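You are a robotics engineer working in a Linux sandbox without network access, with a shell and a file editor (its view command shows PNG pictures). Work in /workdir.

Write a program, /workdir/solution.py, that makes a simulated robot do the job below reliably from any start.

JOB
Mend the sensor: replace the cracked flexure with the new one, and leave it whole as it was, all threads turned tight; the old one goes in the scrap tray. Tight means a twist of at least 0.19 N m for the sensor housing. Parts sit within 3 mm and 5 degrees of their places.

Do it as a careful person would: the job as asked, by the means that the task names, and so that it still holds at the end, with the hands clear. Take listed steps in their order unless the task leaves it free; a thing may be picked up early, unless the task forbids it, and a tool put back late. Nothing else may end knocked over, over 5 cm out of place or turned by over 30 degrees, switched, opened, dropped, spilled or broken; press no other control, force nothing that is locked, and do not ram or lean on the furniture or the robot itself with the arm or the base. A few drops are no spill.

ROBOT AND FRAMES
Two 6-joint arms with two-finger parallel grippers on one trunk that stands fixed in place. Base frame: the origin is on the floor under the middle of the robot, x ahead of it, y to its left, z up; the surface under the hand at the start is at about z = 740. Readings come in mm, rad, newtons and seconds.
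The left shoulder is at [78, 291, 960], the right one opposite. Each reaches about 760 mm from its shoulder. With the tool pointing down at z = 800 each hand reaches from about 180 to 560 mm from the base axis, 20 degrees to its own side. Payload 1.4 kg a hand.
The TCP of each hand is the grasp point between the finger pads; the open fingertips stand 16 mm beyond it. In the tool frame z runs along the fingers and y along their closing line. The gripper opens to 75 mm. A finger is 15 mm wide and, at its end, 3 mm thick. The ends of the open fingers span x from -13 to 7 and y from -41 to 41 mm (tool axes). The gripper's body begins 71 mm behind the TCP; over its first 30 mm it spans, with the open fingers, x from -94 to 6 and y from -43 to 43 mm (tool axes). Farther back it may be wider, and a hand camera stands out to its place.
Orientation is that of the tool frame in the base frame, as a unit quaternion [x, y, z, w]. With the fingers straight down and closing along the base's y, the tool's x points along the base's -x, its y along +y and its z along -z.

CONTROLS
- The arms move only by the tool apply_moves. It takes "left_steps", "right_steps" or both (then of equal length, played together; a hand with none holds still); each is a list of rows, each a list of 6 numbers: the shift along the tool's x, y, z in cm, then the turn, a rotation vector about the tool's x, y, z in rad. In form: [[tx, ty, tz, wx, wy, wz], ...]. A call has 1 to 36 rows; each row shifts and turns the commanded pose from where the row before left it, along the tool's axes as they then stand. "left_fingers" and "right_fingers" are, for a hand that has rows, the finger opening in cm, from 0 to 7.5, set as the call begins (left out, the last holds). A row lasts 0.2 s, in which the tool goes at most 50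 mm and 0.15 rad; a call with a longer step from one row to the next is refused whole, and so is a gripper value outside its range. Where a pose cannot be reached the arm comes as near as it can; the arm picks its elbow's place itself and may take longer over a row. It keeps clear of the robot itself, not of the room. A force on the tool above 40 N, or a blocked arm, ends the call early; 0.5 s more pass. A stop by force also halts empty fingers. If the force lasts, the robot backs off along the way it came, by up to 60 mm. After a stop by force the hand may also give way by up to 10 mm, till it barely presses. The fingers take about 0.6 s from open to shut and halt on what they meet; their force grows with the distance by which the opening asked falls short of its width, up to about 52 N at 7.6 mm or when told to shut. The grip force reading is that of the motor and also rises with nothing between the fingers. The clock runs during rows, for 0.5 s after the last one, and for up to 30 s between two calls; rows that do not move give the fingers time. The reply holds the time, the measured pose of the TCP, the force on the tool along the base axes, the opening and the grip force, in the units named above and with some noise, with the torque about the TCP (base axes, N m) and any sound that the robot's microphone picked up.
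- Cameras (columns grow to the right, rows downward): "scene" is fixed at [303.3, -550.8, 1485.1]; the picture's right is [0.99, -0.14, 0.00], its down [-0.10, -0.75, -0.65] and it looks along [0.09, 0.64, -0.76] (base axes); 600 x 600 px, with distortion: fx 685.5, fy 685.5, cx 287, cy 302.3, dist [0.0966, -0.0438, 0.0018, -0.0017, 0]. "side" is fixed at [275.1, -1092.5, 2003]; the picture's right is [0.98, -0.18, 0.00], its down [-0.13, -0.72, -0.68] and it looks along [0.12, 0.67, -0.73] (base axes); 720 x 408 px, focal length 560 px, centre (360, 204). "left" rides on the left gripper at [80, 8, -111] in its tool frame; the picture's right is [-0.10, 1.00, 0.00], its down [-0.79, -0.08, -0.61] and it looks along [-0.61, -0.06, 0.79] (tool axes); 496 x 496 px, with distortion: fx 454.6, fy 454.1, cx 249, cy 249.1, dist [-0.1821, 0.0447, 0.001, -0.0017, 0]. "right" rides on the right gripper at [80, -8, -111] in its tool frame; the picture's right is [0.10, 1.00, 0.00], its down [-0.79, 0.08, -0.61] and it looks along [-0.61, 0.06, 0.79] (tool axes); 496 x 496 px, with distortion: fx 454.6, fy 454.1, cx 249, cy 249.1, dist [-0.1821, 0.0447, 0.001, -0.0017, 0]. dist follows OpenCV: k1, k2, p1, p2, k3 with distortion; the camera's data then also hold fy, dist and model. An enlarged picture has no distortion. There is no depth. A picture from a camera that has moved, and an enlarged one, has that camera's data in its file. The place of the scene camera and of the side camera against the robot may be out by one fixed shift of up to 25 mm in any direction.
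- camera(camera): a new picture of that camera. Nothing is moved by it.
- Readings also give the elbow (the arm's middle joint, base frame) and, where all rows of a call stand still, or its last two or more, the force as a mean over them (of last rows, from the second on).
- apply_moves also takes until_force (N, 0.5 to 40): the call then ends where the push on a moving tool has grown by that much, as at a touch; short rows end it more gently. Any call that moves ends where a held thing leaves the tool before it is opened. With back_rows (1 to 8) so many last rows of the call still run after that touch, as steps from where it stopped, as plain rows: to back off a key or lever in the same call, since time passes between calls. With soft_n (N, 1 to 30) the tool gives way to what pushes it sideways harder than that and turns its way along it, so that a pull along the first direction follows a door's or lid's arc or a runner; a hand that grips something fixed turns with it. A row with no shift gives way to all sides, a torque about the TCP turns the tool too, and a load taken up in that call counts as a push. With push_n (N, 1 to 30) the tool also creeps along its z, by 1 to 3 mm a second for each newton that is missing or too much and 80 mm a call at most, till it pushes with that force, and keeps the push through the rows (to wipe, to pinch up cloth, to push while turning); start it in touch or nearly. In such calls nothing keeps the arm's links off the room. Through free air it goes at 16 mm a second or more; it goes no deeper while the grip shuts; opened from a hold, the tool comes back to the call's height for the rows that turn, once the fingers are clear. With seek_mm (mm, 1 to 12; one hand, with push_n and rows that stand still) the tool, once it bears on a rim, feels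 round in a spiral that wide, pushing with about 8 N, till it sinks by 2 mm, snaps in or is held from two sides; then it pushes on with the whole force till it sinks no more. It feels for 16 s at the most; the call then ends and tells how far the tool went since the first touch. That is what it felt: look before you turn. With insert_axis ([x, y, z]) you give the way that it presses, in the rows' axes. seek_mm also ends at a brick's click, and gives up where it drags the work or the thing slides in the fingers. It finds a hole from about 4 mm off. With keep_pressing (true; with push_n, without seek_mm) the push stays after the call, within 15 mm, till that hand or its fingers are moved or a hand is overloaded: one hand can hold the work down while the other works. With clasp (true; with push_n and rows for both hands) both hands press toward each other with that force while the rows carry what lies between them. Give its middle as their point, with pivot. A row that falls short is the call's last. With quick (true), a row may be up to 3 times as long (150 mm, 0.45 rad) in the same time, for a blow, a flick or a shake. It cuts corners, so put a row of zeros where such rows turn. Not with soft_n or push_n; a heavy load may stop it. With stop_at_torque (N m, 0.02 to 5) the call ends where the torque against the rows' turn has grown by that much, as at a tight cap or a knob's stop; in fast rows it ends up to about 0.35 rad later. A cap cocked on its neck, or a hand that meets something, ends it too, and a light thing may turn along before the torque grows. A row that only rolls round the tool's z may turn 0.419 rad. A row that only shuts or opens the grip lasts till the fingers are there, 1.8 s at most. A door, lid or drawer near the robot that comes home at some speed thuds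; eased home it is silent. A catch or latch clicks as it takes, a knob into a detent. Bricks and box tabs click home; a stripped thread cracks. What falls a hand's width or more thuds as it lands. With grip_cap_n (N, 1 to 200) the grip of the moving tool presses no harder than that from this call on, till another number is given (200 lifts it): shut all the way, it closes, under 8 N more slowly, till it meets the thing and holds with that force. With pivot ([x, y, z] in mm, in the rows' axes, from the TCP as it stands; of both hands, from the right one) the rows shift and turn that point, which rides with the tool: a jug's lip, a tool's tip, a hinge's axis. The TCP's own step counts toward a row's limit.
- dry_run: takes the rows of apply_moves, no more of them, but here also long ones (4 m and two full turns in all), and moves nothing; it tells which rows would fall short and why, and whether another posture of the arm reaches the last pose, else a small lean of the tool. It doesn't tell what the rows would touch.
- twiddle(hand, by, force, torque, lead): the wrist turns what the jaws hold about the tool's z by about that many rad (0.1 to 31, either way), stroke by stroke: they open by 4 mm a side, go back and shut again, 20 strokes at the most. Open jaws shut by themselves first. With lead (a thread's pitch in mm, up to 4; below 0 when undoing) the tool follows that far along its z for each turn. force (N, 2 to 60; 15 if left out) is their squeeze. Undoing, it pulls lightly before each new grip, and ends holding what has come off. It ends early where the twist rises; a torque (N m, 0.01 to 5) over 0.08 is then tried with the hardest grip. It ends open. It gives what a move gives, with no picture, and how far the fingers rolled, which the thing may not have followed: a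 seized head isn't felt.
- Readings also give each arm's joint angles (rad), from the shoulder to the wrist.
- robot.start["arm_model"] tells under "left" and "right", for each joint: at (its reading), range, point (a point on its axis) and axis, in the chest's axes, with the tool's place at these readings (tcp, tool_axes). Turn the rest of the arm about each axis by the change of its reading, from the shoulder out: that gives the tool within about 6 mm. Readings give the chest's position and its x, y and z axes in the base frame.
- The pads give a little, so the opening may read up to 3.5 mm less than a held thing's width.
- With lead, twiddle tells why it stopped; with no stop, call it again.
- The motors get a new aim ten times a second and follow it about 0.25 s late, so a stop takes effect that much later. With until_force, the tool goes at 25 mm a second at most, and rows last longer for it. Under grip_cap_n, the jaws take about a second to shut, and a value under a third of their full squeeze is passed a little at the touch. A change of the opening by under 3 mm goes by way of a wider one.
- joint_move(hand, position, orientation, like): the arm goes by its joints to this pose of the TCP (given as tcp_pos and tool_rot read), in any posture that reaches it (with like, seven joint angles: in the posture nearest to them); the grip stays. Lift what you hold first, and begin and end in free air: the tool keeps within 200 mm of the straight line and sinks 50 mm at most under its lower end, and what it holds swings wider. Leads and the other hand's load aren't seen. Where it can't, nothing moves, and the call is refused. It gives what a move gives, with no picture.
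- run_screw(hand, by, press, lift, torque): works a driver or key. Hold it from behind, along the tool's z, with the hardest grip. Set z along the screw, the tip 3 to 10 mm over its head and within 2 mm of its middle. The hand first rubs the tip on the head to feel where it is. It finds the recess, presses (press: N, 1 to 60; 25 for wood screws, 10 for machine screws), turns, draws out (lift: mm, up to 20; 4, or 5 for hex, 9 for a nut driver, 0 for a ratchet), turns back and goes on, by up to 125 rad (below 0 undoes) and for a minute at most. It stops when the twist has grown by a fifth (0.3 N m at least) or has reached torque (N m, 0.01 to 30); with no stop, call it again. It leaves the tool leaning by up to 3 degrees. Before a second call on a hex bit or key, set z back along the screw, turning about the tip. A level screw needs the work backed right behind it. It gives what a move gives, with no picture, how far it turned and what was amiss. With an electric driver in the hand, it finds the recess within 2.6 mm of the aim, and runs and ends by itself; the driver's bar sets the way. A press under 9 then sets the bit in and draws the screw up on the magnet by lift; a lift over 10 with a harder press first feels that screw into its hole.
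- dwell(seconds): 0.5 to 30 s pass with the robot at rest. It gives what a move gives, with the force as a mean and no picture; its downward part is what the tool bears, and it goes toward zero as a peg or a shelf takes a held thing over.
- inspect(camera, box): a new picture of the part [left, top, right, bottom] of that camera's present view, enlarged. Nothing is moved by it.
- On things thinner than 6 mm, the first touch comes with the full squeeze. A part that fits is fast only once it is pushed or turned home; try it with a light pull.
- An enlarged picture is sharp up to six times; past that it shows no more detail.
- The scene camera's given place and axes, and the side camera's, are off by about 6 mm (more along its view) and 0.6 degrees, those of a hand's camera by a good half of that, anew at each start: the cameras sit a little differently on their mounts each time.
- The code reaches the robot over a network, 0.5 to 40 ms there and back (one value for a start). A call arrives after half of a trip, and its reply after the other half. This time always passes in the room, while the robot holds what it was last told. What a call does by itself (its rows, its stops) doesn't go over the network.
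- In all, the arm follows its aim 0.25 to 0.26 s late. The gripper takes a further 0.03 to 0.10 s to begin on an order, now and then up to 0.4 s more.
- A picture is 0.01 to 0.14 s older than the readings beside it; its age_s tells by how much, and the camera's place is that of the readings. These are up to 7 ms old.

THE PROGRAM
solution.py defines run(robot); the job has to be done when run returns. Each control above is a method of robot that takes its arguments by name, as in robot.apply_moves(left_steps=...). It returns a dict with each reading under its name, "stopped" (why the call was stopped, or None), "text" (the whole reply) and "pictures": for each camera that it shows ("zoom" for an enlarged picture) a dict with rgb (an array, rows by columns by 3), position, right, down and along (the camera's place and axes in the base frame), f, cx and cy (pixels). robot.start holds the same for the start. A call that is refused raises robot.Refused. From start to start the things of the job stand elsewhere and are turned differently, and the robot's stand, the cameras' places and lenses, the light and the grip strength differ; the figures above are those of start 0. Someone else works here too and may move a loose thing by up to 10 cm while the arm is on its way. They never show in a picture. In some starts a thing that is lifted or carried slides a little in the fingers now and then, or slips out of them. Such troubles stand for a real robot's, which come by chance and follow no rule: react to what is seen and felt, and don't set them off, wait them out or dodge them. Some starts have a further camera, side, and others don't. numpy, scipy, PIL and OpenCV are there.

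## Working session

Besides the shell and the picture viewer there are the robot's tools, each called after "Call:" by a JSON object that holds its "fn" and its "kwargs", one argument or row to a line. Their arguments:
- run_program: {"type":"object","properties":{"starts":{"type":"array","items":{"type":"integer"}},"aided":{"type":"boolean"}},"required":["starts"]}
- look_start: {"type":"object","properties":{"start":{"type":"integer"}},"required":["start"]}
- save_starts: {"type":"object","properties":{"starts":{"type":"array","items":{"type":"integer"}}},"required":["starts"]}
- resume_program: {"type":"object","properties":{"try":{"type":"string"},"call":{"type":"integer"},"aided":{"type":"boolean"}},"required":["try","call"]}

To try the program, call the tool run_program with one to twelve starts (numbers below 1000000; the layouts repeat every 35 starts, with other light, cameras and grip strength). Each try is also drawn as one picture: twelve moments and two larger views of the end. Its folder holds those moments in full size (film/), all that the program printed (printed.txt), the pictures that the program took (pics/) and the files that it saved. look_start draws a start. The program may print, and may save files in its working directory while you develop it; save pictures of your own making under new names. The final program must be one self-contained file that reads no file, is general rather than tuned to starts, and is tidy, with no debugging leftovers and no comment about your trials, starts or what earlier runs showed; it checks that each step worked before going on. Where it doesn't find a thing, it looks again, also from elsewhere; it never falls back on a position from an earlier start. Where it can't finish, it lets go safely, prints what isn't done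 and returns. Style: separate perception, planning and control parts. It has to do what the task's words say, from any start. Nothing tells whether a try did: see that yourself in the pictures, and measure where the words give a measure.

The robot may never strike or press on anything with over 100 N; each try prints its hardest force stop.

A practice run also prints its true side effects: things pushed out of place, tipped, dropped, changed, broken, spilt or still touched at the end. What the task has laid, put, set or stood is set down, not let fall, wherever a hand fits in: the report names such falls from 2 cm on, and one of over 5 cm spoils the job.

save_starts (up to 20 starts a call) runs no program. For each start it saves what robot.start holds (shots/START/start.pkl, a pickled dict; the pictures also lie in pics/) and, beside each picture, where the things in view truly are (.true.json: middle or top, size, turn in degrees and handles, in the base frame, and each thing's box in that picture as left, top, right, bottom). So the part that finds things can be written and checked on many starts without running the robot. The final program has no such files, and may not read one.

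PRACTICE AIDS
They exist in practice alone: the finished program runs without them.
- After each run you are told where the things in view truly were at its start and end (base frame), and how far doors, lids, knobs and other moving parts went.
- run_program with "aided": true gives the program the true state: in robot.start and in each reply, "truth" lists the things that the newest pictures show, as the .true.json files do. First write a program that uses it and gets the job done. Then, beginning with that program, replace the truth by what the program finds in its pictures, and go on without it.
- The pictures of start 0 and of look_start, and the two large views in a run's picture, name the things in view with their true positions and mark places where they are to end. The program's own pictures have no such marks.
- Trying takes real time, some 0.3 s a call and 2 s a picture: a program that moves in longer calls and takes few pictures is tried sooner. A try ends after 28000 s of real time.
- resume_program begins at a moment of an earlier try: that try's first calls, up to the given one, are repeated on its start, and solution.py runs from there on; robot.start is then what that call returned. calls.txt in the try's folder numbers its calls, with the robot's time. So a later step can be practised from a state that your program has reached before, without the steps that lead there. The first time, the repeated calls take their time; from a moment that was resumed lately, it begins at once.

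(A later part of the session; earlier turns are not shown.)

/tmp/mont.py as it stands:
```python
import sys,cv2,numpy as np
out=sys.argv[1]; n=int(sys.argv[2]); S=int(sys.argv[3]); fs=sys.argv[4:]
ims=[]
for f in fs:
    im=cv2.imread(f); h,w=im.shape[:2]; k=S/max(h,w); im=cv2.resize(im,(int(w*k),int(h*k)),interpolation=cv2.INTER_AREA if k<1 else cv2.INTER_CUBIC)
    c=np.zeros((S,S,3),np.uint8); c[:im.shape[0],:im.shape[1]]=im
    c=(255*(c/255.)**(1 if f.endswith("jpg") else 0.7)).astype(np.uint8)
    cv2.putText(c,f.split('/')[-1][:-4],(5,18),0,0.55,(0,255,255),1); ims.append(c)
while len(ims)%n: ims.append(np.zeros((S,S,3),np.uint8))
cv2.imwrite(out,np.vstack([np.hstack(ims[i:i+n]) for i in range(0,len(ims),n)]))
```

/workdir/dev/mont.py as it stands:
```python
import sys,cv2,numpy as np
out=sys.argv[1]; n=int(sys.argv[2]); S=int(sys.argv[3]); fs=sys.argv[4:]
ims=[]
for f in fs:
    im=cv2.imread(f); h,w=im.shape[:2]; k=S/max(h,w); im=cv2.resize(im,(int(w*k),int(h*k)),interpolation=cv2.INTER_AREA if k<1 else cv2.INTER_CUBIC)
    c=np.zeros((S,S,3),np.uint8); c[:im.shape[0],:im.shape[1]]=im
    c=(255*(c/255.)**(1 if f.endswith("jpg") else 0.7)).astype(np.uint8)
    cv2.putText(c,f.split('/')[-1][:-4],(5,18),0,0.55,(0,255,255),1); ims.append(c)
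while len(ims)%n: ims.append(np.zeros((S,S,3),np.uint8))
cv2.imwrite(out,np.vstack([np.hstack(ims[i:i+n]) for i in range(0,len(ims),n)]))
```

```bash
cd /workdir; cat src/c_vision.py | head -300
```

```text
# ====================================================================== perception

class View:
    """A picture with its lens; place is the camera's pose in the work frame."""

    def __init__(self, picture):
        self.rgb = np.asarray(picture["rgb"])
        self.size = np.array(self.rgb.shape[1::-1])
        axes = np.array([picture["right"], picture["down"], picture["along"]], float).T
        self.place = pose(picture["position"], rot(rotvec(axes)))
        self.focal = np.array([picture["f"], picture.get("fy", picture["f"])], float)
        self.centre = np.array([picture["cx"], picture["cy"]], float) - 0.5
        self.dist = np.array(picture.get("dist", [0] * 5), float)
        self.image = balanced(cv2.GaussianBlur(np.sqrt(self.rgb.astype(np.float32) / 255), (0, 0), 0.7))
        self.ground = np.median(self.image[:self.size[1] // 2:4, ::4], (0, 1))
        self.blocked = np.zeros(self.rgb.shape[:2], np.uint8)

    def pixels(self, Q):
        """Pixels of points in the camera's frame."""
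        depth = np.maximum(Q[..., 2], 1e-3)
        x, y = Q[..., 0] / depth, Q[..., 1] / depth
        r = np.minimum(x * x + y * y, 1.2)
        k1, k2, p1, p2, k3 = self.dist
        gain = 1 + r * (k1 + r * (k2 + r * k3))
        bent = [x * gain + 2 * p1 * x * y + p2 * (r + 2 * x * x), y * gain + p1 * (r + 2 * y * y) + 2 * p2 * x * y]
        return np.clip(np.stack(bent, -1) * self.focal + self.centre, -2e4, 2e4)

    def project(self, points):
        """Pixels of points in the work frame."""
        return self.pixels(apply(inv(self.place), points))

    def shows(self, uv):
        """Which pixels lie in the picture and are not blocked."""
        inside = (uv > 3).all(-1) & (uv < self.size - 4).all(-1)
        ij = np.clip(np.round(uv), 0, self.size - 1).astype(int)
        return inside & (self.blocked[ij[..., 1], ij[..., 0]] == 0)

    def block(self, points):
        """Rule out the part of the picture that a convex body with these corners covers."""
        cv2.fillConvexPoly(self.blocked, cv2.convexHull(self.project(points).astype(np.int32)), 1)

    def without(self, bodies):
        """The same view with these bodies blocked too, as far as they lie ahead of the camera."""
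        view = copy.copy(self)
        view.blocked = self.blocked.copy()
        for points in bodies:
            if apply(inv(self.place), points)[:, 2].min() > 20:
                view.block(points)
        return view

    def aim_at(self, z):
        """The point at height z in the middle of the picture's upper half."""
        way = self.place[:3, :3] @ [0, -0.15, 1]
        return self.place[:3, 3] + way * (z - self.place[2, 3]) / min(way[2], -0.5)

    def sample(self, uv):
        uv = uv.astype(np.float32)
        return cv2.remap(self.image, uv[..., 0], uv[..., 1], cv2.INTER_LINEAR, borderMode=cv2.BORDER_REPLICATE)

    def from_above(self, centre, half, step):
        """The level through centre, redrawn as seen from above: its points, their colours, which are seen."""
        ticks = np.arange(-(half // step), half // step + 1) * step
        points = np.stack(np.meshgrid(ticks, ticks, [0], indexing="ij"), -1)[:, :, 0] + np.asarray(centre, float)
        uv = self.project(points)
        return points, self.sample(uv), self.shows(uv)

    def edge_near(self, uv, normals, polarity, reach):
        """Distance along each normal to the best edge, and that edge's contrast."""
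        count = int(np.ceil(reach * 2)) + 3
        steps = np.arange(-count, count + 1) * 0.5
        grid, along = uv[:, None] + steps[None, :, None] * normals[:, None], normals[:, None, ::-1] * [-1, 1]
        profile = sum(self.sample(grid + a * along) for a in (-1.5, 0, 1.5)) / 3
        slope, steps = profile[:, 2:] - profile[:, :-2], steps[1:-1]
        size = np.where(slope.sum(2) * polarity[:, None] < 0, 0, np.linalg.norm(slope, axis=2) / np.sqrt(3))
        peak = np.zeros(size.shape, bool)
        peak[:, 1:-1] = (size[:, 1:-1] >= size[:, :-2]) & (size[:, 1:-1] > size[:, 2:])
        best = np.argmax(peak * size * np.exp(-(steps / reach) ** 2), 1).clip(1, len(steps) - 2)
        rows = np.arange(len(best))
        a, b, c = size[rows, best - 1], size[rows, best], size[rows, best + 1]
        between = np.clip(0.25 * (a - c) / np.minimum(a - 2 * b + c, -1e-9), -0.5, 0.5)
        return steps[best] + between, b * peak[rows, best]


# ---- edge models: each maps the eye, in the model's frame, to edge points, their outward
# normals and their polarity (1: brighter outside, 0: either)

def edge_set(groups):
    """Join groups of (points, normals, polarity, which of them count)."""
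    return (np.vstack([P[keep] for P, _, _, keep in groups]), np.vstack([N[keep] for _, N, _, keep in groups]),
            np.concatenate([np.full(int(keep.sum()), float(sign)) for _, _, sign, keep in groups]))


def round_model(solids, marks=(), screens=(), boxes=()):
    """Cylinders with marks on them; screens hide edges, boxes are dark against the table."""
    rims = {}
    for solid in solids:
        for z in solid.rims():
            rims.setdefault((round(solid.radius / 2 - 0.1), round(z)), round_mark(solid.radius - 0.05, z, solid.xy))
    level, out = joined([*rims.values(), *marks])

    def model(eye):
        P, N = joined([(level, across(level, out, eye)), *(solid.sides(eye) for solid in solids)])
        groups = [(P, N, 0, in_sight(P, eye, solids, -0.45) & in_sight(P, eye, screens, 0.2))]
        for box in boxes:
            P, N = box.outline(eye)
            others = [*solids, *screens, *(b for b in boxes if b is not box)]
            groups.append((P, N, 1, in_sight(P, eye, others, 1.5, np.inf)))
        return edge_set(groups)
    return model


def base_model(tower, unsure=()):
    """The base with the parts on it; the unsure ones only hide what lies behind them."""
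    sure = [part for part in tower if part not in unsure]
    screens = [Cylinder(solid.radius + 1, solid.low, solid.high + 6) for solid in stacked(list(unsure), 0)[0]]
    solids, marks = stacked(sure, 0) if HOUSING not in unsure else ([], [])
    return round_model([COLLAR, *([] if HOUSING in tower else PINS), *solids], marks, [BOSS, *screens], PLATE)


FINGER_EDGES = [((3.9, 0, 16), (-3.5, 0, 16), 5, (0, -1, 0)), ((-6.2, 0, 14.8), (-20.9, 0, -2.4), 16, (0, -1, 0)),
                ((6, 3.27, 12.9), (6, 7.3, -9.2), 12, (0, 1, 0)), ((5.6, 0.8, 16.2), (5.8, 1.8, 16.4), 3, (0, 0, 1))]
FINGER_HULLS = [[(7, -0.5, 17.5), (-6, -0.5, 17.5), (7, 3.6, 17.5), (7, 9, -13), (7, -0.5, -13), (-31, -0.5, -13)],
                [(7, 8.5, -11), (7, -0.5, -11), (-29, -0.5, -11), (7, 33, -62), (7, -0.5, -62), (-72, -0.5, -62)]]
PALM = [(x, y, z) for x in (-90, 8) for y in (-50, 50) for z in (-62, -70)]


def on_finger(points, gap, side):
    return (np.asarray(points, float) + [0, gap / 2, 0]) * [1, side, 1]


def finger_model(gap):
    def model(eye):
        groups = []
        for side, (a, b, count, out) in itertools.product((-1, 1), FINGER_EDGES):
            P = on_finger(np.linspace(a, b, count), gap, side)
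            N = unit(np.cross(P[-1] - P[0], P - eye))
            groups.append((P, N * np.sign(N @ (np.array(out) * [1, side, 1]))[:, None], 1, np.ones(count, bool)))
        return edge_set(groups)
    return model


def block_gripper(view, tool, gap):
    for side, hull in itertools.product((-1, 1), FINGER_HULLS):
        view.block(apply(tool, on_finger(hull, gap, side)))
    view.block(apply(tool, PALM))


# ---- fitting a model to a picture

def spread(*deviations):
    return np.diag(np.square(deviations))


def turned(doubt, R):
    """The covariance of three shifts and three turns, in the axes that R leads to."""
    axes = np.kron(np.eye(2), R)
    return axes @ doubt @ axes.T


class Fit:
    """Pose T of a model in the work frame, found by drawing its edges onto the picture's.

    The guess holds with the covariance doubt (three shifts, three turns about the point pivot,
    in the model's axes). share tells how many of the edges in view were found.
    """

    def __init__(self, view, model, guess, doubt, reaches, pivot=(0, 0, 0), start=np.zeros(6)):
        pivot, prior, camera = np.array(pivot, float), np.linalg.inv(doubt), inv(view.place)
        self.T, self.share, self.count, self.cov = self.stepped(guess, start, pivot), 0.0, 0, doubt
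        slack = max(0.8, 0.33 * view.focal[0] / max(50.0, norm(apply(camera @ guess, pivot))))
        for reach in np.array(reaches) * slack / 0.8:
            P, uv, normals, polarity = self.edges(view, model)
            if len(P) < 12:
                return
            shift, contrast = view.edge_near(uv, normals, polarity, reach)
            found, trust = uv + shift[:, None] * normals, np.clip((contrast - 0.004) / 0.016, 0, 1)
            for scale in np.maximum(reach * np.array([0.5, 0.4, 0.3]), 0.6 * slack):
                local = camera @ self.T
                Q = apply(local, P)
                uv = view.pixels(Q)
                miss = ((found - uv) * normals).sum(1)
                G = ((view.pixels(Q + 0.01 * local[:3, :3].T[:, None]) - uv) * normals).sum(2).T / 0.01
                J, weight = np.c_[G, np.cross(P - pivot, G)], trust / (1 + (miss / scale) ** 2) ** 2 / scale ** 2
                drift = inv(guess) @ self.T
                H = J.T @ (J * weight[:, None]) + prior
                pull = prior @ np.r_[apply(drift, pivot) - pivot, rotvec(drift[:3, :3])]
                self.T = self.stepped(self.T, np.linalg.solve(H, J.T @ (weight * miss) - pull), pivot)
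        good = (np.abs(((found - view.project(apply(self.T, P))) * normals).sum(1)) < 1.3 * slack) & (trust > 0.15)
        self.points, self.good = P, good
        if pull @ doubt @ pull < 30:
            self.share, self.count, self.cov = good.mean(), int(good.sum()), np.linalg.inv(H)

    @staticmethod
    def stepped(T, step, pivot):
        return T @ pose(step[:3] + pivot, rot(step[3:])) @ pose(-pivot)

    def holds(self, share, count):
        return self.share >= share and self.count >= count

    @property
    def merit(self):
        return self.count * self.share ** 2

    def edges(self, view, model):
        local = inv(view.place) @ self.T
        P, N, polarity = model(inv(local)[:3, 3])
        Q, M = apply(local, P), N @ local[:3, :3].T
        uv = view.pixels(Q)
        normals = unit(view.pixels(Q + 0.1 * unit(np.cross(M, Q))) - uv)[:, ::-1] * [1, -1]
        normals *= np.sign(((view.pixels(Q + 0.1 * M) - uv) * normals).sum(1))[:, None]
        seen = view.shows(uv) & (Q[:, 2] > 10)
        return P[seen], uv[seen], normals[seen], polarity[seen]


NARROW, WIDE = (4, 3, 2, 1.5, 1.5), (14, 10, 7, 5, 3, 2, 1.5, 1.5)


def best_of(fits):
    return max(fits, key=lambda fit: fit.merit, default=None)


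def best_fit(view, model, guess, doubt, pivot=(0, 0, 0), tries=8, enough=0.85, credit=lambda T: 1.0):
    """Fit from the guess and from poses scattered round it, until one explains the picture well.

    credit rates a pose by other signs than the edges.
    """
    rng, best = np.random.default_rng(0), None
    scattered = ((WIDE[1:], 0.7 * rng.multivariate_normal(np.zeros(6), doubt)) for _ in range(tries))
    for reaches, start in [(NARROW, np.zeros(6)), (WIDE, np.zeros(6)), *scattered]:
        if start.any() and best.share > enough:
            break
        fit = Fit(view, model, guess, doubt, reaches, pivot, start)
        fit.share *= credit(fit.T)
        best = best_of([best or fit, fit])
    return best


def fit_mount(view, mount, gap):
    """The tool as its own camera sees it, from the outline of the open fingers."""
    doubt, tool = spread(4, 4, 4, 0.003, 0.003, 0.003), view.place @ inv(mount)
    return best_of([Fit(view, finger_model(gap), tool, doubt, WIDE[2:], mount[:3, 3], np.r_[shift, 0, 0, 0])
                    for shift in itertools.product((-5, 0, 5), (-4, 0, 4), (-4, 4))])


# ---- colours

TABLE_HUES = (0.12, -0.19)


def hues(colours):
    """log(red / green) and log(blue / green)."""
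    level = np.log(colours ** 2 + 0.008)
    return level[..., 0] - level[..., 1], level[..., 2] - level[..., 1]


def balanced(image):
    """The picture without its colour cast, which the table shows."""
    red, blue = hues(image)
    table = (np.abs(red - TABLE_HUES[0]) < 0.3) & (np.abs(blue - TABLE_HUES[1]) < 0.3) & (image.mean(2) > 0.45)
    if table.mean() < 0.05:
        return image
    cast = np.array([np.median(red[table]) - TABLE_HUES[0], 0, np.median(blue[table]) - TABLE_HUES[1]])
    return image * np.exp(-cast / 2).astype(np.float32)


def coloured(colours, name):
    red, blue = hues(colours)
    kinds = {"red": red > 0.65, "blue": (red < -0.2) & (blue > 0.1), "green": (red < -0.12) & (blue <= 0.1),
             "warm": (red > 0.12) & (red <= 0.65) & (blue < -0.38)}
    if name == "ruby":  # so small that its red mixes with what is round it
        return kinds["red"] | ((red > 0.4) & ~kinds["warm"])
    return kinds[name] if name in kinds else ~np.any(list(kinds.values()), 0)


def colour_share(view, points, name):
    uv = view.project(points)
    uv = uv[view.shows(uv)]
    return coloured(view.sample(uv[None])[0], name).mean() if len(uv) > 3 else np.nan


def skin(part, eye):
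    """Points of a part that show its colour from eye, in its own frame."""
    if part is STYLUS:
        points = RUBY.centre + 2.0 * RUBY.sides(eye)[1]
        seen = in_sight(points, eye, part.solids[:-1], 0.4)
        return points[seen] if seen.any() else points
    ends = [circle(part.body.radius - 2.5, 40) + z * UP for z in (0, part.height) if part.pinned or z == 0]
    points = np.vstack([circle(part.body.radius, 60) + part.middle, *ends])
    return points[in_sight(points, eye, part.solids, -0.45)]


def colours_match(view, pile, T):
    """Whether each part of the pile shows its colour, were the pile at T."""
    eye = apply(inv(T), view.place[:3, 3])
    if pile.foot is STYLUS:
        shaft = apply(T, np.outer(np.arange(36, 80, 2), UP))
        return likeness(view, STYLUS, T) > 0.85 and colour_share(view, shaft, "plain") > 0.5
    for part in pile.parts:
```

```bash
cd /workdir; cat src/c_vision.py | tail -n +301; cat src/z_debug.py; cat dev/ed.py dev/lg.sh dev/step1.py
```

```text
        rise = (part.seat - pile.foot.seat) * UP
        points = skin(part, eye - rise) + rise
        if colour_share(view, apply(T, points[in_sight(points, eye, pile.solids, -0.45)]), part.colour) < 0.25:
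            return False
    if pile.foot is HOUSING:
        return lid_matches(view, T, eye)
    return abs(unit(eye - pile.foot.middle)[2]) > 0.25  # seen edge-on, a ring looks like any block


def striking(view, colours, name):
    """Which colours are of this kind and unlike the table's."""
    return coloured(colours, name) & (np.linalg.norm(colours - view.ground, axis=-1) > 0.07)


def likeness(view, part, T):
    """From 0 to 1: how much more the part's colour shows on it than just outside its outline, were it at T."""
    def share(points):
        uv = view.project(apply(T, points))
        return striking(view, view.sample(uv[None])[0], part.colour)[view.shows(uv)].sum() / max(view.shows(uv).sum(), 4)

    eye, solid = apply(inv(T), view.place[:3, 3]), RUBY if part is STYLUS else part.body
    P, N = RUBY.sides(eye) if part is STYLUS else round_model([solid])(eye)[:2]
    outside = P + 2.5 * N
    return 0.5 + (share(skin(part, eye)) - share(outside[in_sight(outside, eye, [solid], 1.0, np.inf)])) / 2


def lid_matches(view, T, eye):
    """Whether an end of the housing shows, and is pale if it is the lid, or blue or dark if it is the mouth."""
    lid = eye[2] > HOUSING.middle[2]
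    face = circle(17, 24) + lid * HOUSING.height * UP
    uv = view.project(apply(T, face))
    if unit(eye - face.mean(0))[2] * (1 if lid else -1) < 0.15 or view.shows(uv).sum() < 8:
        return False
    colours = view.sample(uv[view.shows(uv)][None])[0]
    pale = (hues(colours)[0] > -0.3) & (colours.mean(1) > 0.3)
    return (pale == lid).mean() > 0.7


# ---- finding things from a rough idea of where they are

def peaks(score, count, spacing):
    """Indices of the highest, well separated values in a stack of maps."""
    top, found = score.max(0), []
    for _ in range(count):
        i, j = np.unravel_index(np.argmax(top), top.shape)
        found.append((int(np.argmax(score[:, i, j])), i, j, top[i, j]))
        top[max(0, i - spacing):i + spacing, max(0, j - spacing):j + spacing] = -np.inf
    return found


def match_outline(view, mark, centre, half, yaws=(0.0,), step=1.0, count=4):
    """Places and yaws near centre at which the picture has edges like the level outline mark."""
    (P, out), centre = mark, np.array(centre, float)
    pad, bins = int(np.abs(P[:, :2]).max() * 1.42 / step) + 2, 12
    points, colours, seen = view.from_above(centre + P[0, 2] * UP, half + pad * step, step)
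    slopes = np.stack([cv2.Sobel(colours, cv2.CV_32F, k, 1 - k) for k in (0, 1)], -1) / 8
    slopes = np.take_along_axis(slopes, np.linalg.norm(slopes, axis=3).argmax(2)[..., None, None], 2)[:, :, 0]
    size, angle = np.linalg.norm(slopes, axis=2), np.arctan2(slopes[..., 1], slopes[..., 0])
    size = size / (size + 0.012) * cv2.erode(seen.astype(np.uint8), np.ones((3, 3)))
    maps = [cv2.GaussianBlur((size * np.cos(2 * (angle - k * np.pi / bins))).astype(np.float32), (0, 0), 0.6)
            for k in range(bins)]
    maps = [(m + cv2.dilate(m, np.ones((3, 3)))) / 2 for m in maps]
    width = len(points) - 2 * pad
    score = np.zeros((len(yaws), width, width), np.float32)
    for k, yaw in enumerate(yaws):
        cells = np.round(P @ rot(yaw * UP).T / step).astype(int) + pad
        kinds = np.round((np.arctan2(out[:, 1], out[:, 0]) + yaw) * bins / np.pi).astype(int) % bins
        for (i, j, _), kind in zip(cells, kinds):
            score[k] += maps[kind][i:i + width, j:j + width]
    return [(upright([*points[i + pad, j + pad, :2], centre[2]], yaws[k]), value / len(P))
            for k, i, j, value in peaks(score, count, int(6 / step) + 1) if value / len(P) > 0.08]


def match_patch(view, colour, size, z, centre, half, step=3.0):
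    """Pose on the table of a rectangle of this colour near centre, and how well it matches."""
    points, colours, seen = view.from_above([*centre[:2], z], half + max(size), step)
    votes = np.where(coloured(colours, colour), 1, -1).astype(np.float32) * seen
    ticks = np.arange(-int(norm(size) / step) - 5, int(norm(size) / step) + 6) * step
    cells = np.stack(np.meshgrid(ticks, ticks, indexing="ij"), -1)
    yaws, score = np.arange(0, np.pi / 2 if size[0] == size[1] else np.pi, np.pi / 36), []
    for yaw in yaws:
        excess = (np.abs(cells @ rot(yaw * UP)[:2, :2]) - size).max(-1)
        kernel = np.where(excess < 0, 1, np.where(excess < 15, -1, 0)).astype(np.float32)
        score.append(cv2.filter2D(votes, -1, kernel / np.abs(kernel).sum(), borderType=cv2.BORDER_CONSTANT))
    k, i, j, value = peaks(np.array(score), 1, 1)[0]
    return upright([*points[i, j, :2], TABLE], yaws[k]), value


def find_base(view, tower, yaws, unsure=()):
    """The sensor's base anywhere in the picture, though the camera's place is only roughly known."""
    points, colours, seen = view.from_above([*view.aim_at(TABLE)[:2], TABLE + 12], 380, 4.0)
    if not seen.any():
        return None
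    light = colours.mean(2)
    dark = cv2.blur(((light < 0.8 * np.median(light[seen])) & seen).astype(np.float32), (25, 25))
    around = cv2.blur(((light < 0.8 * np.median(light[seen])) & seen).astype(np.float32), (45, 45))
    model, fits = base_model(tower, unsure), []
    for _, i, j, _ in peaks((dark - around)[None], 3, 20):
        found = [match for dz in (-14, 0, 14) for match in match_outline(
            view, polygon_mark(PLATE_OUTLINE, 8, 4), slid(view, points[i, j], TABLE + dz), 56, yaws, 2.0, 1)]
        for T, _ in sorted(found, key=lambda match: -match[1])[:2]:
            fits.append(best_fit(view, model, T, spread(6, 6, 10, 0.06, 0.06, 0.06), tries=5))
        if fits and best_of(fits).share > 0.8 and best_of(fits).count > 150:
            break
    return best_of(fits)


def slid(view, point, z):
    """The point at height z on the same line of sight."""
    eye = view.place[:3, 3]
    return eye + (point - eye) * (z - eye[2]) / (point[2] - eye[2])


def screens_of(pile, depth):
    """What hides the foot of a pile that sits so deep in its place."""
    return [Cylinder(SOCKET.radius, 0, depth)] if pile.foot is STYLUS and depth else []


def fit_pile(view, pile, T, doubt, screens=(), tries=6):
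    """Refine the pose T of a pile; doubt is given in the work frame's axes.

    In a stack, the gauge board's green band tells the rings' edges apart.
    """
    def credit(T):
        if GAUGE not in pile.parts or len(pile.parts) == 1:
            return 1.0
        out, height = circle(1.0, 40), GAUGE.seat - pile.foot.seat
        out = out[out @ unit(apply(inv(T), view.place[:3, 3])) > 0.25]
        band = np.vstack([out * GAUGE.body.radius + (height + z) * UP for z in (3, 9)])
        return 0.55 + 0.6 * np.nan_to_num(colour_share(view, apply(T, band), "green"), nan=0.75)

    model = round_model(pile.solids, pile.marks, screens)
    return best_fit(view, model, T, turned(doubt, T[:3, :3].T), pile.foot.middle, tries, credit=credit)


def find_standing(view, pile, centre, half, lean, yaw):
    """Fits of a pile that stands within half of centre, its yaw given as near to yaw as its symmetry lets."""
    top = pile.parts[-1]
    face, rise = top.body, top.seat - pile.foot.seat
    rim = round_mark(face.radius - 0.2, face.high + rise)
    pattern = joined([rim, *((P + rise * UP, out) for P, out in top.marks if P[0, 2] > 0)])
    yaws = yaw + np.arange(-12, 12) * np.pi / 24 if top.pinned else (yaw,)
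    for rough, _ in match_outline(view, rim if top.pinned else pattern, centre, half, count=3 if half < 60 else 8):
        for T, _ in match_outline(view, pattern, rough[:3, 3], 3, yaws, count=1):
            crosswise = spun(T, wrap(yaw_of(T) + np.pi / 2 - yaw, np.pi) + yaw - yaw_of(T))
            for guess in [T, crosswise] if top.pinned else [T, top.overturned(T)] if top is HOUSING else [T]:
                if colours_match(view, pile, guess):
                    yield fit_pile(view, pile, guess, spread(4, 4, 5, lean, lean, 0.1), tries=2)


def find_lying(view, pile, centre, half):
    """Fits of a part that lies on its side or leans, tried in all directions round each patch of its colour."""
    part = pile.foot
    size, count, lean = (5, 48, 0.05) if part is STYLUS else (35, 8, 0.2) if part.pinned else (35, 24, 0.05)
    leaning = [pose(z * UP) @ part.tilted(angle) for z, angle in ((18, 0.4), (27, 0.8), (30, 1.15)) if part.pinned]
    points, colours, seen = view.from_above([*centre[:2], TABLE + part.body.radius], half, 1.5)
    votes = (striking(view, colours, part.colour) & seen).astype(np.float32)
    too_wide = cv2.morphologyEx(votes, cv2.MORPH_OPEN, np.ones((2 * size + 5, 2 * size + 5)))
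    votes *= 1 - cv2.dilate(too_wide, np.ones((15, 15)))
    score = cv2.blur(votes, (size, size)) - cv2.blur(votes, (3 * size, 3 * size))
    for _, i, j, value in peaks(score[None], 3, 2 * size):
        rough = []
        for stance, turn in itertools.product([part.prone, *leaning], range(count * (value > 0.2))):
            T = upright([*points[i, j, :2], TABLE], turn * 2 * np.pi / count) @ stance
            spot = apply(T, skin(part, apply(inv(T), view.place[:3, 3])).mean(0))
            T = pose(slid(view, points[i, j], spot[2]) - spot) @ T
            rough.append(fit_pile(view, pile, T, spread(7, 7, 5, lean, lean, 4 / count), tries=0))
        rough = ranked(view, part, [fit for fit in rough if colours_match(view, pile, fit.T)])
        for fit, turn in itertools.product(rough[:3], np.arange(6 if part.pinned else 1) * np.pi / 6):
            yield fit_pile(view, pile, spun(fit.T, turn), spread(4, 4, 5, 0.12, 0.12, 0.12), tries=4 * (turn == 0))


def ranked(view, part, fits):
    return sorted(fits, key=lambda fit: -fit.merit * likeness(view, part, fit.T) ** 4)


def right_way_up(view, pile, fit):
    """The fit of a fallen gauge board, turned over if the face in view bears no gauges."""
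    gauges = np.array([[*corners.mean(0), GAUGE.height] for corners in GAUGES])
    if pile.foot is GAUGE and colour_share(view, apply(fit.T, gauges), "green") > 0.7:
        return fit_pile(view, pile, GAUGE.overturned(fit.T), spread(1, 1, 2, 0.03, 0.03, 0.03), tries=0)
    return fit


def find_pile(view, pile, centre, half, yaw=0.0):
    """A pile within half of centre; a fallen one may also lie on other parts, lean on them or lie on its side."""
    fits, heights = [], (2, 13, 24) if pile.fallen and pile.foot.pinned else (2,)

    def candidates():
        for z in heights:
            yield from find_standing(view, pile, [*centre[:2], TABLE + z], half, 0.1 + 0.05 * pile.fallen, yaw)
        if pile.fallen and not any(fit.holds(0.78, 60) for fit in fits):
            yield from find_lying(view, pile, centre, half)

    for fit in candidates():
        if colours_match(view, pile, fit.T) and -12 < apply(fit.T, pile.hull())[:, 2].min() - TABLE < 35:
            fits.append(fit)
            if fit.holds(0.85, 60):
                break
    return right_way_up(view, pile, ranked(view, pile.foot, fits)[0]) if fits else None


def fit_spares(view, T, strict=False):
    """Refine the spares board's pose. Its socket must fit if it is in view, and be in view if strict."""
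    model = round_model([SOCKET], [round_mark(SOCKET_BORE, SOCKET.high, SOCKET.xy)], boxes=[SPARES])
    fit = best_fit(view, model, T, spread(4, 4, 3, 0.015, 0.015, 0.05), np.r_[SOCKET.xy, SOCKET.high], 4, 0.78)
    if fit.share:
        socket = fit.good[fit.points[:, 2] > SPARES.top + 2]
        fit.share *= socket.sum() >= (25 if strict else min(25, 0.4 * len(socket) - 6))
    return fit


def fit_tray(view, T):
    """Refine the tray's pose by the outline of its red against the table."""
    box, stencil = Box((-55, -55, 0), (55, 55, TRAY_WALL), 1.0), copy.copy(view)
    red = cv2.morphologyEx(np.clip(hues(view.image)[0], 0.35, 0.85), cv2.MORPH_CLOSE, np.ones((15, 15)))
    stencil.image = cv2.merge([cv2.GaussianBlur(1 - red, (0, 0), 1.0)] * 3)

    def model(eye):
        P, N = box.outline(eye)
        return edge_set([(P, N, 1, np.abs(P[:, :2]).min(1) < 44)])
    doubt = spread(8, 8, 3, 0.015, 0.015, 0.08)
    fit = best_of([Fit(stencil, model, T, doubt, reaches) for reaches in (WIDE, (45, 30, 20, *WIDE))])
    if not colour_share(view, apply(fit.T, circle(42, 40) + TRAY_FLOOR * UP), "red") > 0.6:
        fit.share = 0.0
    return fit


def bare_table(view, centre, half, step):
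    """Which cells of a grid round centre the picture shows as plain, empty table."""
    _, colours, seen = view.from_above(centre, half, step)
    colours = cv2.GaussianBlur(colours, (0, 0), 0.6)
    (red, blue), light = hues(colours), np.log(colours.mean(2) + 1e-3)
    beige = seen & (red > 0.02) & (red < 0.4) & (blue < -0.08) & (blue > -0.42)
    if beige.sum() < 100:
        return beige & False
    alike = np.hypot(red - np.median(red[beige]), blue - np.median(blue[beige])) < 0.1
    smooth = cv2.morphologyEx(light, cv2.MORPH_GRADIENT, np.ones((3, 3))) < 0.08
    return seen & alike & smooth & (light > np.median(light[beige]) - 0.3)


import pickle, os, time
np.set_printoptions(precision=2, suppress=True, linewidth=200)
CALLS = [0]; CLOCK = [0]; DEG = np.array([1, 1, 1, 57.3, 57.3, 57.3]); RESUME = None; T0 = time.time(); SHOWN = [0]
def note(*a):
    with open('log.txt', 'a') as f: f.write(f'[{CALLS[0]} {CLOCK[0]:.0f}s {time.time() - T0:.0f}] ' + ' '.join(f'{x:.2f}' if isinstance(x, (float, np.floating)) else str(x) for x in a).replace('np.float64', '').replace('array', '') + '\n')
def trace(h, aims, options):
    r = h.reply
    extra = [l for l in r.get('text', '').split('\n') if not l.startswith(('time_s', 'left_', 'right_', 'chest', 'left joints', 'right joints', 'truth', 'stops so far', 'stopped in'))]
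    with open('trace.txt', 'a') as f:
        f.write(f"[{CALLS[0]} {CLOCK[0]:.0f}s] {h.side[0]} n={len(aims)} {' '.join(f'{k[-7:]}={v:.2g}' for k, v in options.items())} p={h.pose[:3,3].round(1)} lag={(offset(h.aim,h.reading)*DEG).round(1)} yaw={np.degrees(yaw_of(h.pose)):.0f} F={r[h.side+'_force']} T={r[h.side+'_torque']} gap={h.gap} {(r.get('stopped') or '')[:110]} {' | '.join(extra)}\n")
    if any(extra) : note('  TEXT', ' | '.join(extra)[:300])
class Counted:
    def __init__(s, robot):
        s._r = robot; s.start = robot.start; s.Refused = robot.Refused; s.truth = {}; s.eat(robot.start)
    def eat(s, r):
        for t in r.get('truth') or []:
            if 'centre' in t: s.truth[t['name']] = t
    def __getattr__(s, n):
        def f(**k):
            CALLS[0] += 1; r = getattr(s._r, n)(**k); CLOCK[0] = r.get('time_s', CLOCK[0]); s.eat(r)
            return r
        return f
def truth_of(robot, pile, T, fresh=False):
    if not robot.truth: return ''
    if fresh: robot.camera(camera='scene')
    t = robot.truth.get({'housing': 'sensor housing'}.get(pile.foot.name, pile.foot.name)); S = robot.truth.get('_base')
    if t is None: return ''
    return f"TRUTH {t['centre']} yaw {t['yaw']} tilt {t['tilt']}" + ('' if T is None else f" mine {apply(T, pile.foot.height / 2 * UP).round(1)} yaw {np.degrees(yaw_of(T)):.0f} lean {np.degrees(lean_of(T)):.1f}")
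def snapshot(robot, tag):
    r = robot.camera(camera='scene'); show(View(r['pictures']['scene']), tag)
    note('SNAP', [(n, t['centre'], t['tilt']) for n, t in robot.truth.items() if any(k in n for k in ('flex', 'brass', 'gauge', 'pressure', 'housing', 'stylus'))])
def show(view, tag, *fits):
    os.makedirs('dbg', exist_ok=True); SHOWN[0] += 1
    im = cv2.resize((255 * (view.rgb[:, :, ::-1] / 255.) ** 0.7).astype(np.uint8), None, fx=1.5, fy=1.5, interpolation=cv2.INTER_CUBIC)
    for f in fits:
        if f is None or not hasattr(f, 'points'): continue
        for (u, v), g in zip(view.project(apply(f.T, f.points)), f.good):
            cv2.circle(im, (int(((u + .5) * 1.5 - .5) * 16), int(((v + .5) * 1.5 - .5) * 16)), 13, (0, 255, 0) if g else (0, 0, 255), -1, cv2.LINE_AA, 4)
    cv2.imwrite(f'dbg/{CALLS[0]:04d}_{SHOWN[0]:03d}_{tag}.jpg', im, [1, 85])
def keep(view, tag, **more):
    os.makedirs('views', exist_ok=True); d = dict(view.__dict__); d.pop('image')
    for k in ('rgb', 'blocked'): d[k] = cv2.imencode('.png', d[k])[1]
    pickle.dump((d, more), open(f'views/{CALLS[0]:04d}_{tag}.pkl', 'wb'))
def kept(path):
    d, more = pickle.load(open(path, 'rb')); v = View.__new__(View); v.__dict__.update(d)
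    v.rgb, v.blocked = cv2.imdecode(d['rgb'], -1), cv2.imdecode(d['blocked'], -1)
    v.image = balanced(cv2.GaussianBlur(np.sqrt(v.rgb.astype(np.float32) / 255), (0, 0), 0.7)); v.ground = np.median(v.image[:v.size[1] // 2:4, ::4], (0, 1)); return v, more
PARTS = dict(OLD=OLD, NEW=NEW, SPACER=SPACER, GAUGE=GAUGE, CLAMP=CLAMP, HOUSING=HOUSING, STYLUS=STYLUS)
class _P(pickle.Pickler):
    def persistent_id(s, o):
        if isinstance(o, Counted): return 'robot'
        if isinstance(o, Part): return [k for k, p in PARTS.items() if p is o][0]
        if isinstance(o, type) and globals().get(o.__name__) is o and o.__module__ == Counted.__module__: return o.__name__
def checkpoint(state, tag):
    os.makedirs('states', exist_ok=True)
    for h in state.hands: h.reply = None
    with open(f'states/{tag}.pkl', 'wb') as f: _P(f).dump((CALLS[0], state))
def restore(robot, path):
    class U(pickle.Unpickler):
        def persistent_load(s, k): return robot if k == 'robot' else globals()[k]
    CALLS[0], state = U(open(path, 'rb')).load(); return state
def resumed(robot):
    job = restore(robot, RESUME)
    for h in job.hands:
        if h.side + '_tcp_pos' in robot.start: h.read(robot.start)
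    return job

INJECT = {}; SEEN = {}
def inject(job, hand, goal):
    name = hand.load.foot.name; SEEN[name] = SEEN.get(name, 0) + 1
    plan = INJECT[int(abs(job.robot.start['left_tcp_pos'][0]) * 10) % len(INJECT)] if INJECT else {}
    if (name, SEEN[name]) not in plan: return
    rng = np.random.default_rng(int(abs(goal[0, 3]) * 1000)); hand.start_afresh()
    aims = hand.aims(job.planner.routes(hand, goal)[0]); k = int(len(aims) * rng.uniform(*plan[name, SEEN[name]]))
    pile, gap = hand.load, hand.gap
    hand.play(aims[:max(k, 1)]); hand.load = None
    note('INJECT', name, hand.pose[:3, 3])
    try: hand.play(aims[k:k + 3], gap + 5); hand.play([hand.aim] * 5); hand.close(25)
    finally: hand.load = pile
    raise Trouble('injected drop')
A,B,C,D,E,F,G,Z=['/workdir/src/'+n+'.py' for n in ('a_geometry','b_parts','c_vision','d_control','e_planning','f_scout','g_job','z_debug')]
def sub(f,a,b,n=1):
    s=open(f).read(); assert s.count(a)>=1,(f,a); assert n==0 or s.count(a)==1,('many',f,a); open(f,'w').write(s.replace(a,b))
def between(f,a,b,new):
    s=open(f).read(); i=s.index(a); j=s.index(b,i+1); open(f,'w').write(s[:i]+new+s[j:])
#!/bin/bash
# lg.sh run_start [from] [to]
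awk -v a=${2:-0} -v b=${3:-99999} '{n=substr($1,2)+0; if (n>=a && n<=b) print}' /workdir/runs/$1/log.txt | grep -v -E "learn|mount|clue|  base|head pan|viewpoint|SNAP" | sed -e 's/brass spacer + gauge board + pressure ring/STACK/g' -e "s/ [0-9]*s [0-9]*\]/]/" -e "s/cracked flexure/OLD/g; s/new flexure/NEW/g; s/brass spacer/S/g; s/gauge board/G/g; s/pressure ring/C/g; s/  */ /g" -e "s/'cracked flexure', 'brass spacer', 'gauge board', 'pressure ring'/OLD+3/" | cut -c1-${W:-210}
# plan the next take from a saved state, offline
exec(open('/workdir/dev/lib.py').read())
def note(*a): print(*a)
def load(path):
    job=restore(None,path); job.spots=lambda: job.bench.free_spots(); return job
def plan(job,pile):
    for k,sites in enumerate(job.choices(pile)):
        t=time.time(); hand,grasp=job.planner.choose_grasp(pile,sites,job.busy); print(' choice',k,len(sites),'%.1fs'%(time.time()-t))
        if hand: return hand,grasp,sites
```

```bash
cd /workdir; W=230 dev/lg.sh 028_start22 185 260 | head -70; cat dev/tr.sh; grep -E "^\[(19[0-9]|20[0-9]) " runs/028_start22/trace.txt | cut -c1-260
```

```text
[186] hold STACK 0.88 152 [ 0.11 -0.02 -0.17 0.09 0.08 0.31]
[189] over site TRUTH [377.0, -11.0, 825.0] yaw -87.0 tilt 1 mine [378.2 -8.6 827.9] yaw -1 lean 0.1 [ 0.22 -0.25 2.94 -0.08 -0.08 0.19]
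[193] lowered 30.02 [ 2.27 0.07 30.02 0.04 -0.78 0.08]
[196] hold STACK 0.73 119 [ 1.5 -0.69 -6.39 4.91 9.71 6.65]
[198] over site TRUTH [378.0, -10.0, 820.0] yaw -78.0 tilt 5 mine [378. -8.9 825.6] yaw -1 lean 0.1 [-0.05 -0.56 0.55 -0.08 0.07 -0.51]
[203] lowered 13.02 [16.01 6.34 13.02 1.69 -4.03 -0.04]
[206] hold STACK 0.32 93 [-0.64 0.29 -0.84 0.67 0.19 1.5 ]
[206] !!! TROUBLE the STACK is not seen in the fingers
[209] hold STACK 0.35 101 [-2.38 0.19 1.66 -4.19 3.59 -4.44]
[209] site STACK 6.83 ('table', ([293.01, 236.66, 740. ]), (0.6981317007977318))
[215] lowered 15.84 [-0.74 -1.48 15.84 -0.52 0.41 -0.13]
[218] === STEP ['NEW'] [('stylus', ([ 378.9, -175.7, 747.3])), ('housing', ([319.1, 116.4, 741.6])), ('OLD', ([509.1, 54. , 745.1])), ('C', None), ('G', None), ('S', None)] [None, None]
[235] observe C 0.85 162 [-2.61 -1.35 0.27 -0.92 -0.99 2.23] TRUTH [329.0, 283.0, 745.0] yaw -41.0 tilt 0 mine [337.1 289.1 747.8] yaw 50 lean 1.5
[238] observe G 0.76 130 [-3.61 -6.22 3.38 -0.34 -0.03 -0.43] TRUTH [293.0, 241.0, 754.0] yaw -33.0 tilt 20 mine [300.8 246.7 754.5] yaw 56 lean 161.2
[241] observe S 0.84 130 [-1.77 0.52 -1.11 -0.13 -1.68 -0.84] TRUTH [273.0, 216.0, 745.0] yaw -16.0 tilt 0 mine [278.5 221.3 747.9] yaw 74 lean 0.9
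[241] === STEP ['NEW'] [('stylus', ([ 378.9, -175.7, 747.3])), ('housing', ([319.1, 116.4, 741.6])), ('OLD', ([509.1, 54. , 745.1])), ('C', ([337.2, 289.1, 742.6])), ('G', ([302.1, 248.1, 760.2])), ('S', ([278.5, 221.3, 742.9]))] 
[241] grasp G 100.00 None None
[241] grasp G 100.00 None None
[241] grasp G 11.05 right -51.57
[246] observe G 0.93 97 [-0.96 5.5 -1.55 -0.56 0.59 0.87] TRUTH [293.0, 241.0, 754.0] yaw -33.0 tilt 20 mine [299.8 252.1 753. ] yaw 57 lean 160.4
[248] observe G 0.93 86 [-2.03 -2.73 2.38 0.24 0.18 1.7 ] TRUTH [293.0, 241.0, 754.0] yaw -33.0 tilt 20 mine [297.8 249.3 755.4] yaw 58 lean 160.5
[250] observe G 0.87 77 [-0.16 0.69 0.08 -0.77 0.42 0.33] TRUTH [293.0, 241.0, 754.0] yaw -33.0 tilt 20 mine [297.6 250. 755.5] yaw 59 lean 159.6
[253] at grasp [ 0.05 -1.63 -1.51 -0.59 0.03 0.05]
[256] hold G 0.93 128 [-0.82 -0.22 -0.31 -0.36 -0.79 -0.35]
[256] === STEP ['NEW'] [('stylus', ([ 378.9, -175.7, 747.3])), ('housing', ([319.1, 116.4, 741.6])), ('OLD', ([509.1, 54. , 745.1])), ('C', ([337.2, 289.1, 742.6])), ('S', ([278.5, 221.3, 742.9]))] [None, 'G']
[256] site G 100.00 None
[256] site G 100.00 None
[256] site G 5.69 ('table', ([266.01, -23.54, 765.15]), (0.17453292519943295))
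[259] hold G 0.94 129 [-0.4 0.25 0.63 -0.14 0.05 0.16]
#!/bin/bash
awk -v a=${2:-0} -v b=${3:-99999} '{n=substr($1,2)+0; if (n>=a && n<=b) print}' /workdir/runs/$1/trace.txt | sed -e 's/stopped in row/row/' -e 's/the force on the tool changed by as much as was asked.*/TOUCH/' | cut -c1-${W:-230}
[190 307s] r n=16 l_force=8 p=[377.8  -8.5 837.3] lag=[ 0.9 -1.9 40.  -0.2 -0.  -0.1] yaw=1 F=[-1.4, -1.6, -0.3] T=[0.05, -0.01, -0.02] gap=49.7 stopped in row 4 (right hand): the force on the tool changed by as much as was asked; the commanded pose now l 
[191 308s] r n=15 l_force=10 p=[378.2  -8.4 836.8] lag=[ 1.3 -1.8 39.5 -0.2 -0.  -0.1] yaw=1 F=[0.6, 0.3, 1.5] T=[-0.04, 0.02, 0.0] gap=49.7 stopped in row 3 (right hand): the force on the tool changed by as much as was asked; the commanded pose now l 
[192 309s] r n=15 l_force=13 p=[379.1  -8.6 834.8] lag=[ 2.2 -2.  37.5 -0.1 -0.4 -0.2] yaw=1 F=[-2.0, -0.6, 1.7] T=[-0.12, 0.07, -0.01] gap=49.8 stopped in row 5 (right hand): the force on the tool changed by as much as was asked; the commanded pose now l 
[193 311s] r n=14 l_force=13 p=[379.1  -8.4 834.2] lag=[ 2.2 -1.7 37.  -0.  -0.6 -0.2] yaw=1 F=[-1.1, -0.8, 1.7] T=[-0.09, 0.04, 0.01] gap=49.9 stopped in row 4 (right hand): the force on the tool changed by as much as was asked; the commanded pose now l 
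[194 312s] r n=6  p=[378.1  -8.5 852.4] lag=[ 1.3 -1.3 -3.9 -0.3  0.2 -0.2] yaw=1 F=[2.4, 2.3, -2.9] T=[0.03, -0.06, 0.01] gap=49.9  
[195 313s] r n=2  p=[377.5  -8.6 848.4] lag=[ 0.7 -1.6  0.2 -0.5  0.2 -0.1] yaw=1 F=[0.3, 0.3, 1.1] T=[-0.04, 0.05, -0.01] gap=49.9  
[197 315s] r n=5  p=[377.1  -9.  834.9] lag=[ 0.7 -2.2  0.5 -0.6  0.3 -0.6] yaw=9 F=[3.0, 2.5, 3.0] T=[-0.07, 0.09, -0.06] gap=49.8  
[199 317s] r n=16 l_force=8 p=[378.6  -8.6 833.7] lag=[ 1.9 -2.7 42.3 -0.6 -0.1 -0.8] yaw=9 F=[-3.3, -1.8, -0.8] T=[0.0, -0.04, 0.01] gap=49.8 stopped in row 3 (right hand): the force on the tool changed by as much as was asked; the commanded pose now l 
[200 318s] r n=16 l_force=10 p=[379.   -8.1 833.5] lag=[ 2.3 -2.2 42.1 -0.5 -0.5 -0.8] yaw=9 F=[0.1, -0.7, 0.5] T=[-0.08, 0.03, 0.02] gap=49.8 stopped in row 3 (right hand): the force on the tool changed by as much as was asked; the commanded pose now l 
[201 320s] r n=16 l_force=13 p=[384.9  -6.2 823.9] lag=[ 8.3 -0.2 32.8  0.  -1.8 -0.5] yaw=9 F=[0.8, 0.1, -0.2] T=[0.05, 0.02, 0.03] gap=49.7 stopped in row 8 (right hand): the force on the tool changed by as much as was asked; the commanded pose now l 
[202 322s] r n=12 l_force=13 p=[389.8  -4.2 817.1] lag=[13.2  1.9 26.3  0.7 -3.  -0.6] yaw=9 F=[-1.3, -2.4, -0.3] T=[0.02, 0.05, -0.01] gap=49.6 stopped in row 6 (right hand): the force on the tool changed by as much as was asked; the commanded pose now l 
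[203 324s] r n=10 l_force=13 p=[393.2  -2.1 811.4] lag=[16.6  4.  20.7  1.1 -3.7 -0.8] yaw=9 F=[-1.2, -1.5, 2.3] T=[0.06, 0.01, 0.0] gap=49.7 stopped in row 6 (right hand): the force on the tool changed by as much as was asked; the commanded pose now l 
[204 326s] r n=9  p=[388.   -6.  844.7] lag=[11.5  0.6 -5.6  0.4 -3.  -0.4] yaw=9 F=[1.2, -2.0, -4.7] T=[0.05, -0.05, 0.01] gap=49.7  
[205 327s] r n=3  p=[389.7  -5.6 840. ] lag=[11.6  0.8 -1.9  0.4 -3.  -0.6] yaw=9 F=[-1.6, -1.9, -0.9] T=[-0.03, 0.05, 0.0] gap=49.7  
[208 329s] r n=3  p=[389.7  -5.6 840. ] lag=[11.6  0.8 -1.9  0.4 -3.  -0.6] yaw=9 F=[-2.3, -0.9, -0.8] T=[-0.03, 0.02, -0.01] gap=49.7  
```

```bash
cd /workdir; ls runs/028_start22/dbg | awk -F_ '$1>=186 && $1<=215' | tr '\n' ' '
```

```text
0186_089_held.jpg 0186_090_base.jpg 0196_091_held.jpg 0196_092_base.jpg 0206_093_holdmiss.jpg 0207_094_recover.jpg 0209_095_holdmiss.jpg 
```

```bash
cd /workdir; W=230 dev/lg.sh 028_start22 165 190; dev/tr.sh 028_start22 178 190; python dev/mont.py /tmp/m.png 2 700 runs/028_start22/dbg/{0186_089_held,0196_091_held,0206_093_holdmiss,0209_095_holdmiss}.jpg
```

```text
[166] over site TRUTH [376.0, -10.0, 827.0] yaw -90.0 tilt 1 mine [378.6 -8.1 827.2] yaw -1 lean 0.3 [ 0.55 0.28 1.22 -0.26 -0.15 -0.19]
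[167] lowered -0.96 [-0.64 -0.53 -0.96 0.07 -0.01 -0.08]
[170] observe NEW 0.95 242 [ 0.43 0.57 0.67 0.73 -0.38 0.44] TRUTH [375.0, -10.0, 778.0] yaw -90.0 tilt 0 mine [377.8 -8.4 777.7] yaw -1 lean 0.9
[170] seated NEW [-0.2 0.06 -0.29 0.8 -0.4 0.37]
[170] === STEP ['NEW'] [('stylus', ([ 378.9, -175.7, 747.3])), ('housing', ([319.1, 116.4, 741.6])), ('STACK', ([258.7, -28.7, 741. ])), ('OLD', ([509.1, 54. , 745.1]))] [None, None]
[170] grasp STACK 0.87 right 11.46
[173] observe STACK 0.82 232 [-0.29 -0.47 0.66 -0.14 -0.14 1.56] TRUTH [257.0, -32.0, 745.0] yaw -7.0 tilt 0 mine [258.4 -29.2 746.6] yaw 82 lean 0.5
[175] observe STACK 0.88 237 [-0.19 -0.23 -0.11 -0.13 0.06 -0.25] TRUTH [257.0, -32.0, 745.0] yaw -7.0 tilt 0 mine [258.3 -29.4 746.5] yaw 82 lean 0.5
[177] observe STACK 0.86 230 [-0.2 0.07 0.26 0.1 -0.03 -1.01] TRUTH [257.0, -32.0, 745.0] yaw -7.0 tilt 0 mine [258. -29.3 746.8] yaw 81 lean 0.5
[178] at grasp [-0.34 0.64 -0.22 0.06 0.24 0.24]
[181] hold STACK 0.86 150 [ 0.34 0.05 -0.37 0.21 0.05 0.8 ]
[181] === STEP ['NEW'] [('stylus', ([ 378.9, -175.7, 747.3])), ('housing', ([319.1, 116.4, 741.6])), ('OLD', ([509.1, 54. , 745.1]))] [None, 'STACK']
[181] site STACK 1.13 ('base', ([378.01, -8.34, 784. ]), (0.0))
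[184] hold STACK 0.90 156 [ 0.71 -0.08 -0.56 0.33 1.09 0.97]
[186] hold STACK 0.88 152 [ 0.11 -0.02 -0.17 0.09 0.08 0.31]
[189] over site TRUTH [377.0, -11.0, 825.0] yaw -87.0 tilt 1 mine [378.2 -8.6 827.9] yaw -1 lean 0.1 [ 0.22 -0.25 2.94 -0.08 -0.08 0.19]
[178 293s] r n=2  p=[257.3 -31.9 763.4] lag=[ 0.7 -0.7  4.  -0.1 -0.   0.3] yaw=81 F=[-1.1, -0.7, 1.3] T=[-0.06, 0.03, 0.03] gap=66.2  
[179 295s] r n=5 p_cap_n=25 fingers=0 p=[257.9 -31.5 762.9] lag=[ 1.3 -0.3  3.5 -0.2 -0.1  0.2] yaw=81 F=[0.1, 1.0, 0.4] T=[-0.02, 0.02, 0.0] gap=49.6  
[180 297s] r n=5 l_force=15 p=[257.6 -32.9 776.9] lag=[ 0.9 -1.6  0.5 -0.3  0.   0.2] yaw=81 F=[0.4, -0.4, -5.2] T=[0.02, -0.01, -0.03] gap=49.6  
[183 301s] r n=16  p=[373.1  -8.7 868.7] lag=[ 0.4 -0.2  2.2 -0.1 -0.   0.2] yaw=0 F=[-3.6, -3.6, -2.5] T=[0.06, -0.01, 0.04] gap=49.6  
[185 303s] r n=4  p=[375.9  -8.6 851.7] lag=[-0.5 -0.4  3.2 -0.2  0.4 -0.3] yaw=0 F=[-1.3, -1.0, -1.0] T=[0.03, 0.04, 0.0] gap=49.6  
[187 304s] r n=4  p=[377.2  -9.2 844. ] lag=[-0.1 -1.2  3.8 -0.   0.3 -0.4] yaw=1 F=[-0.3, 0.0, 0.2] T=[0.0, 0.06, -0.03] gap=49.6  
[188 305s] r n=2  p=[377.   -8.7 843.1] lag=[ 0.1 -1.4  2.9 -0.1  0.2 -0.2] yaw=1 F=[-2.8, -3.7, -2.2] T=[0.05, 0.04, -0.02] gap=49.6  
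[190 307s] r n=16 l_force=8 p=[377.8  -8.5 837.3] lag=[ 0.9 -1.9 40.  -0.2 -0.  -0.1] yaw=1 F=[-1.4, -1.6, -0.3] T=[0.05, -0.01, -0.02] gap=49.7 row 4 (right hand): TOUCH
```

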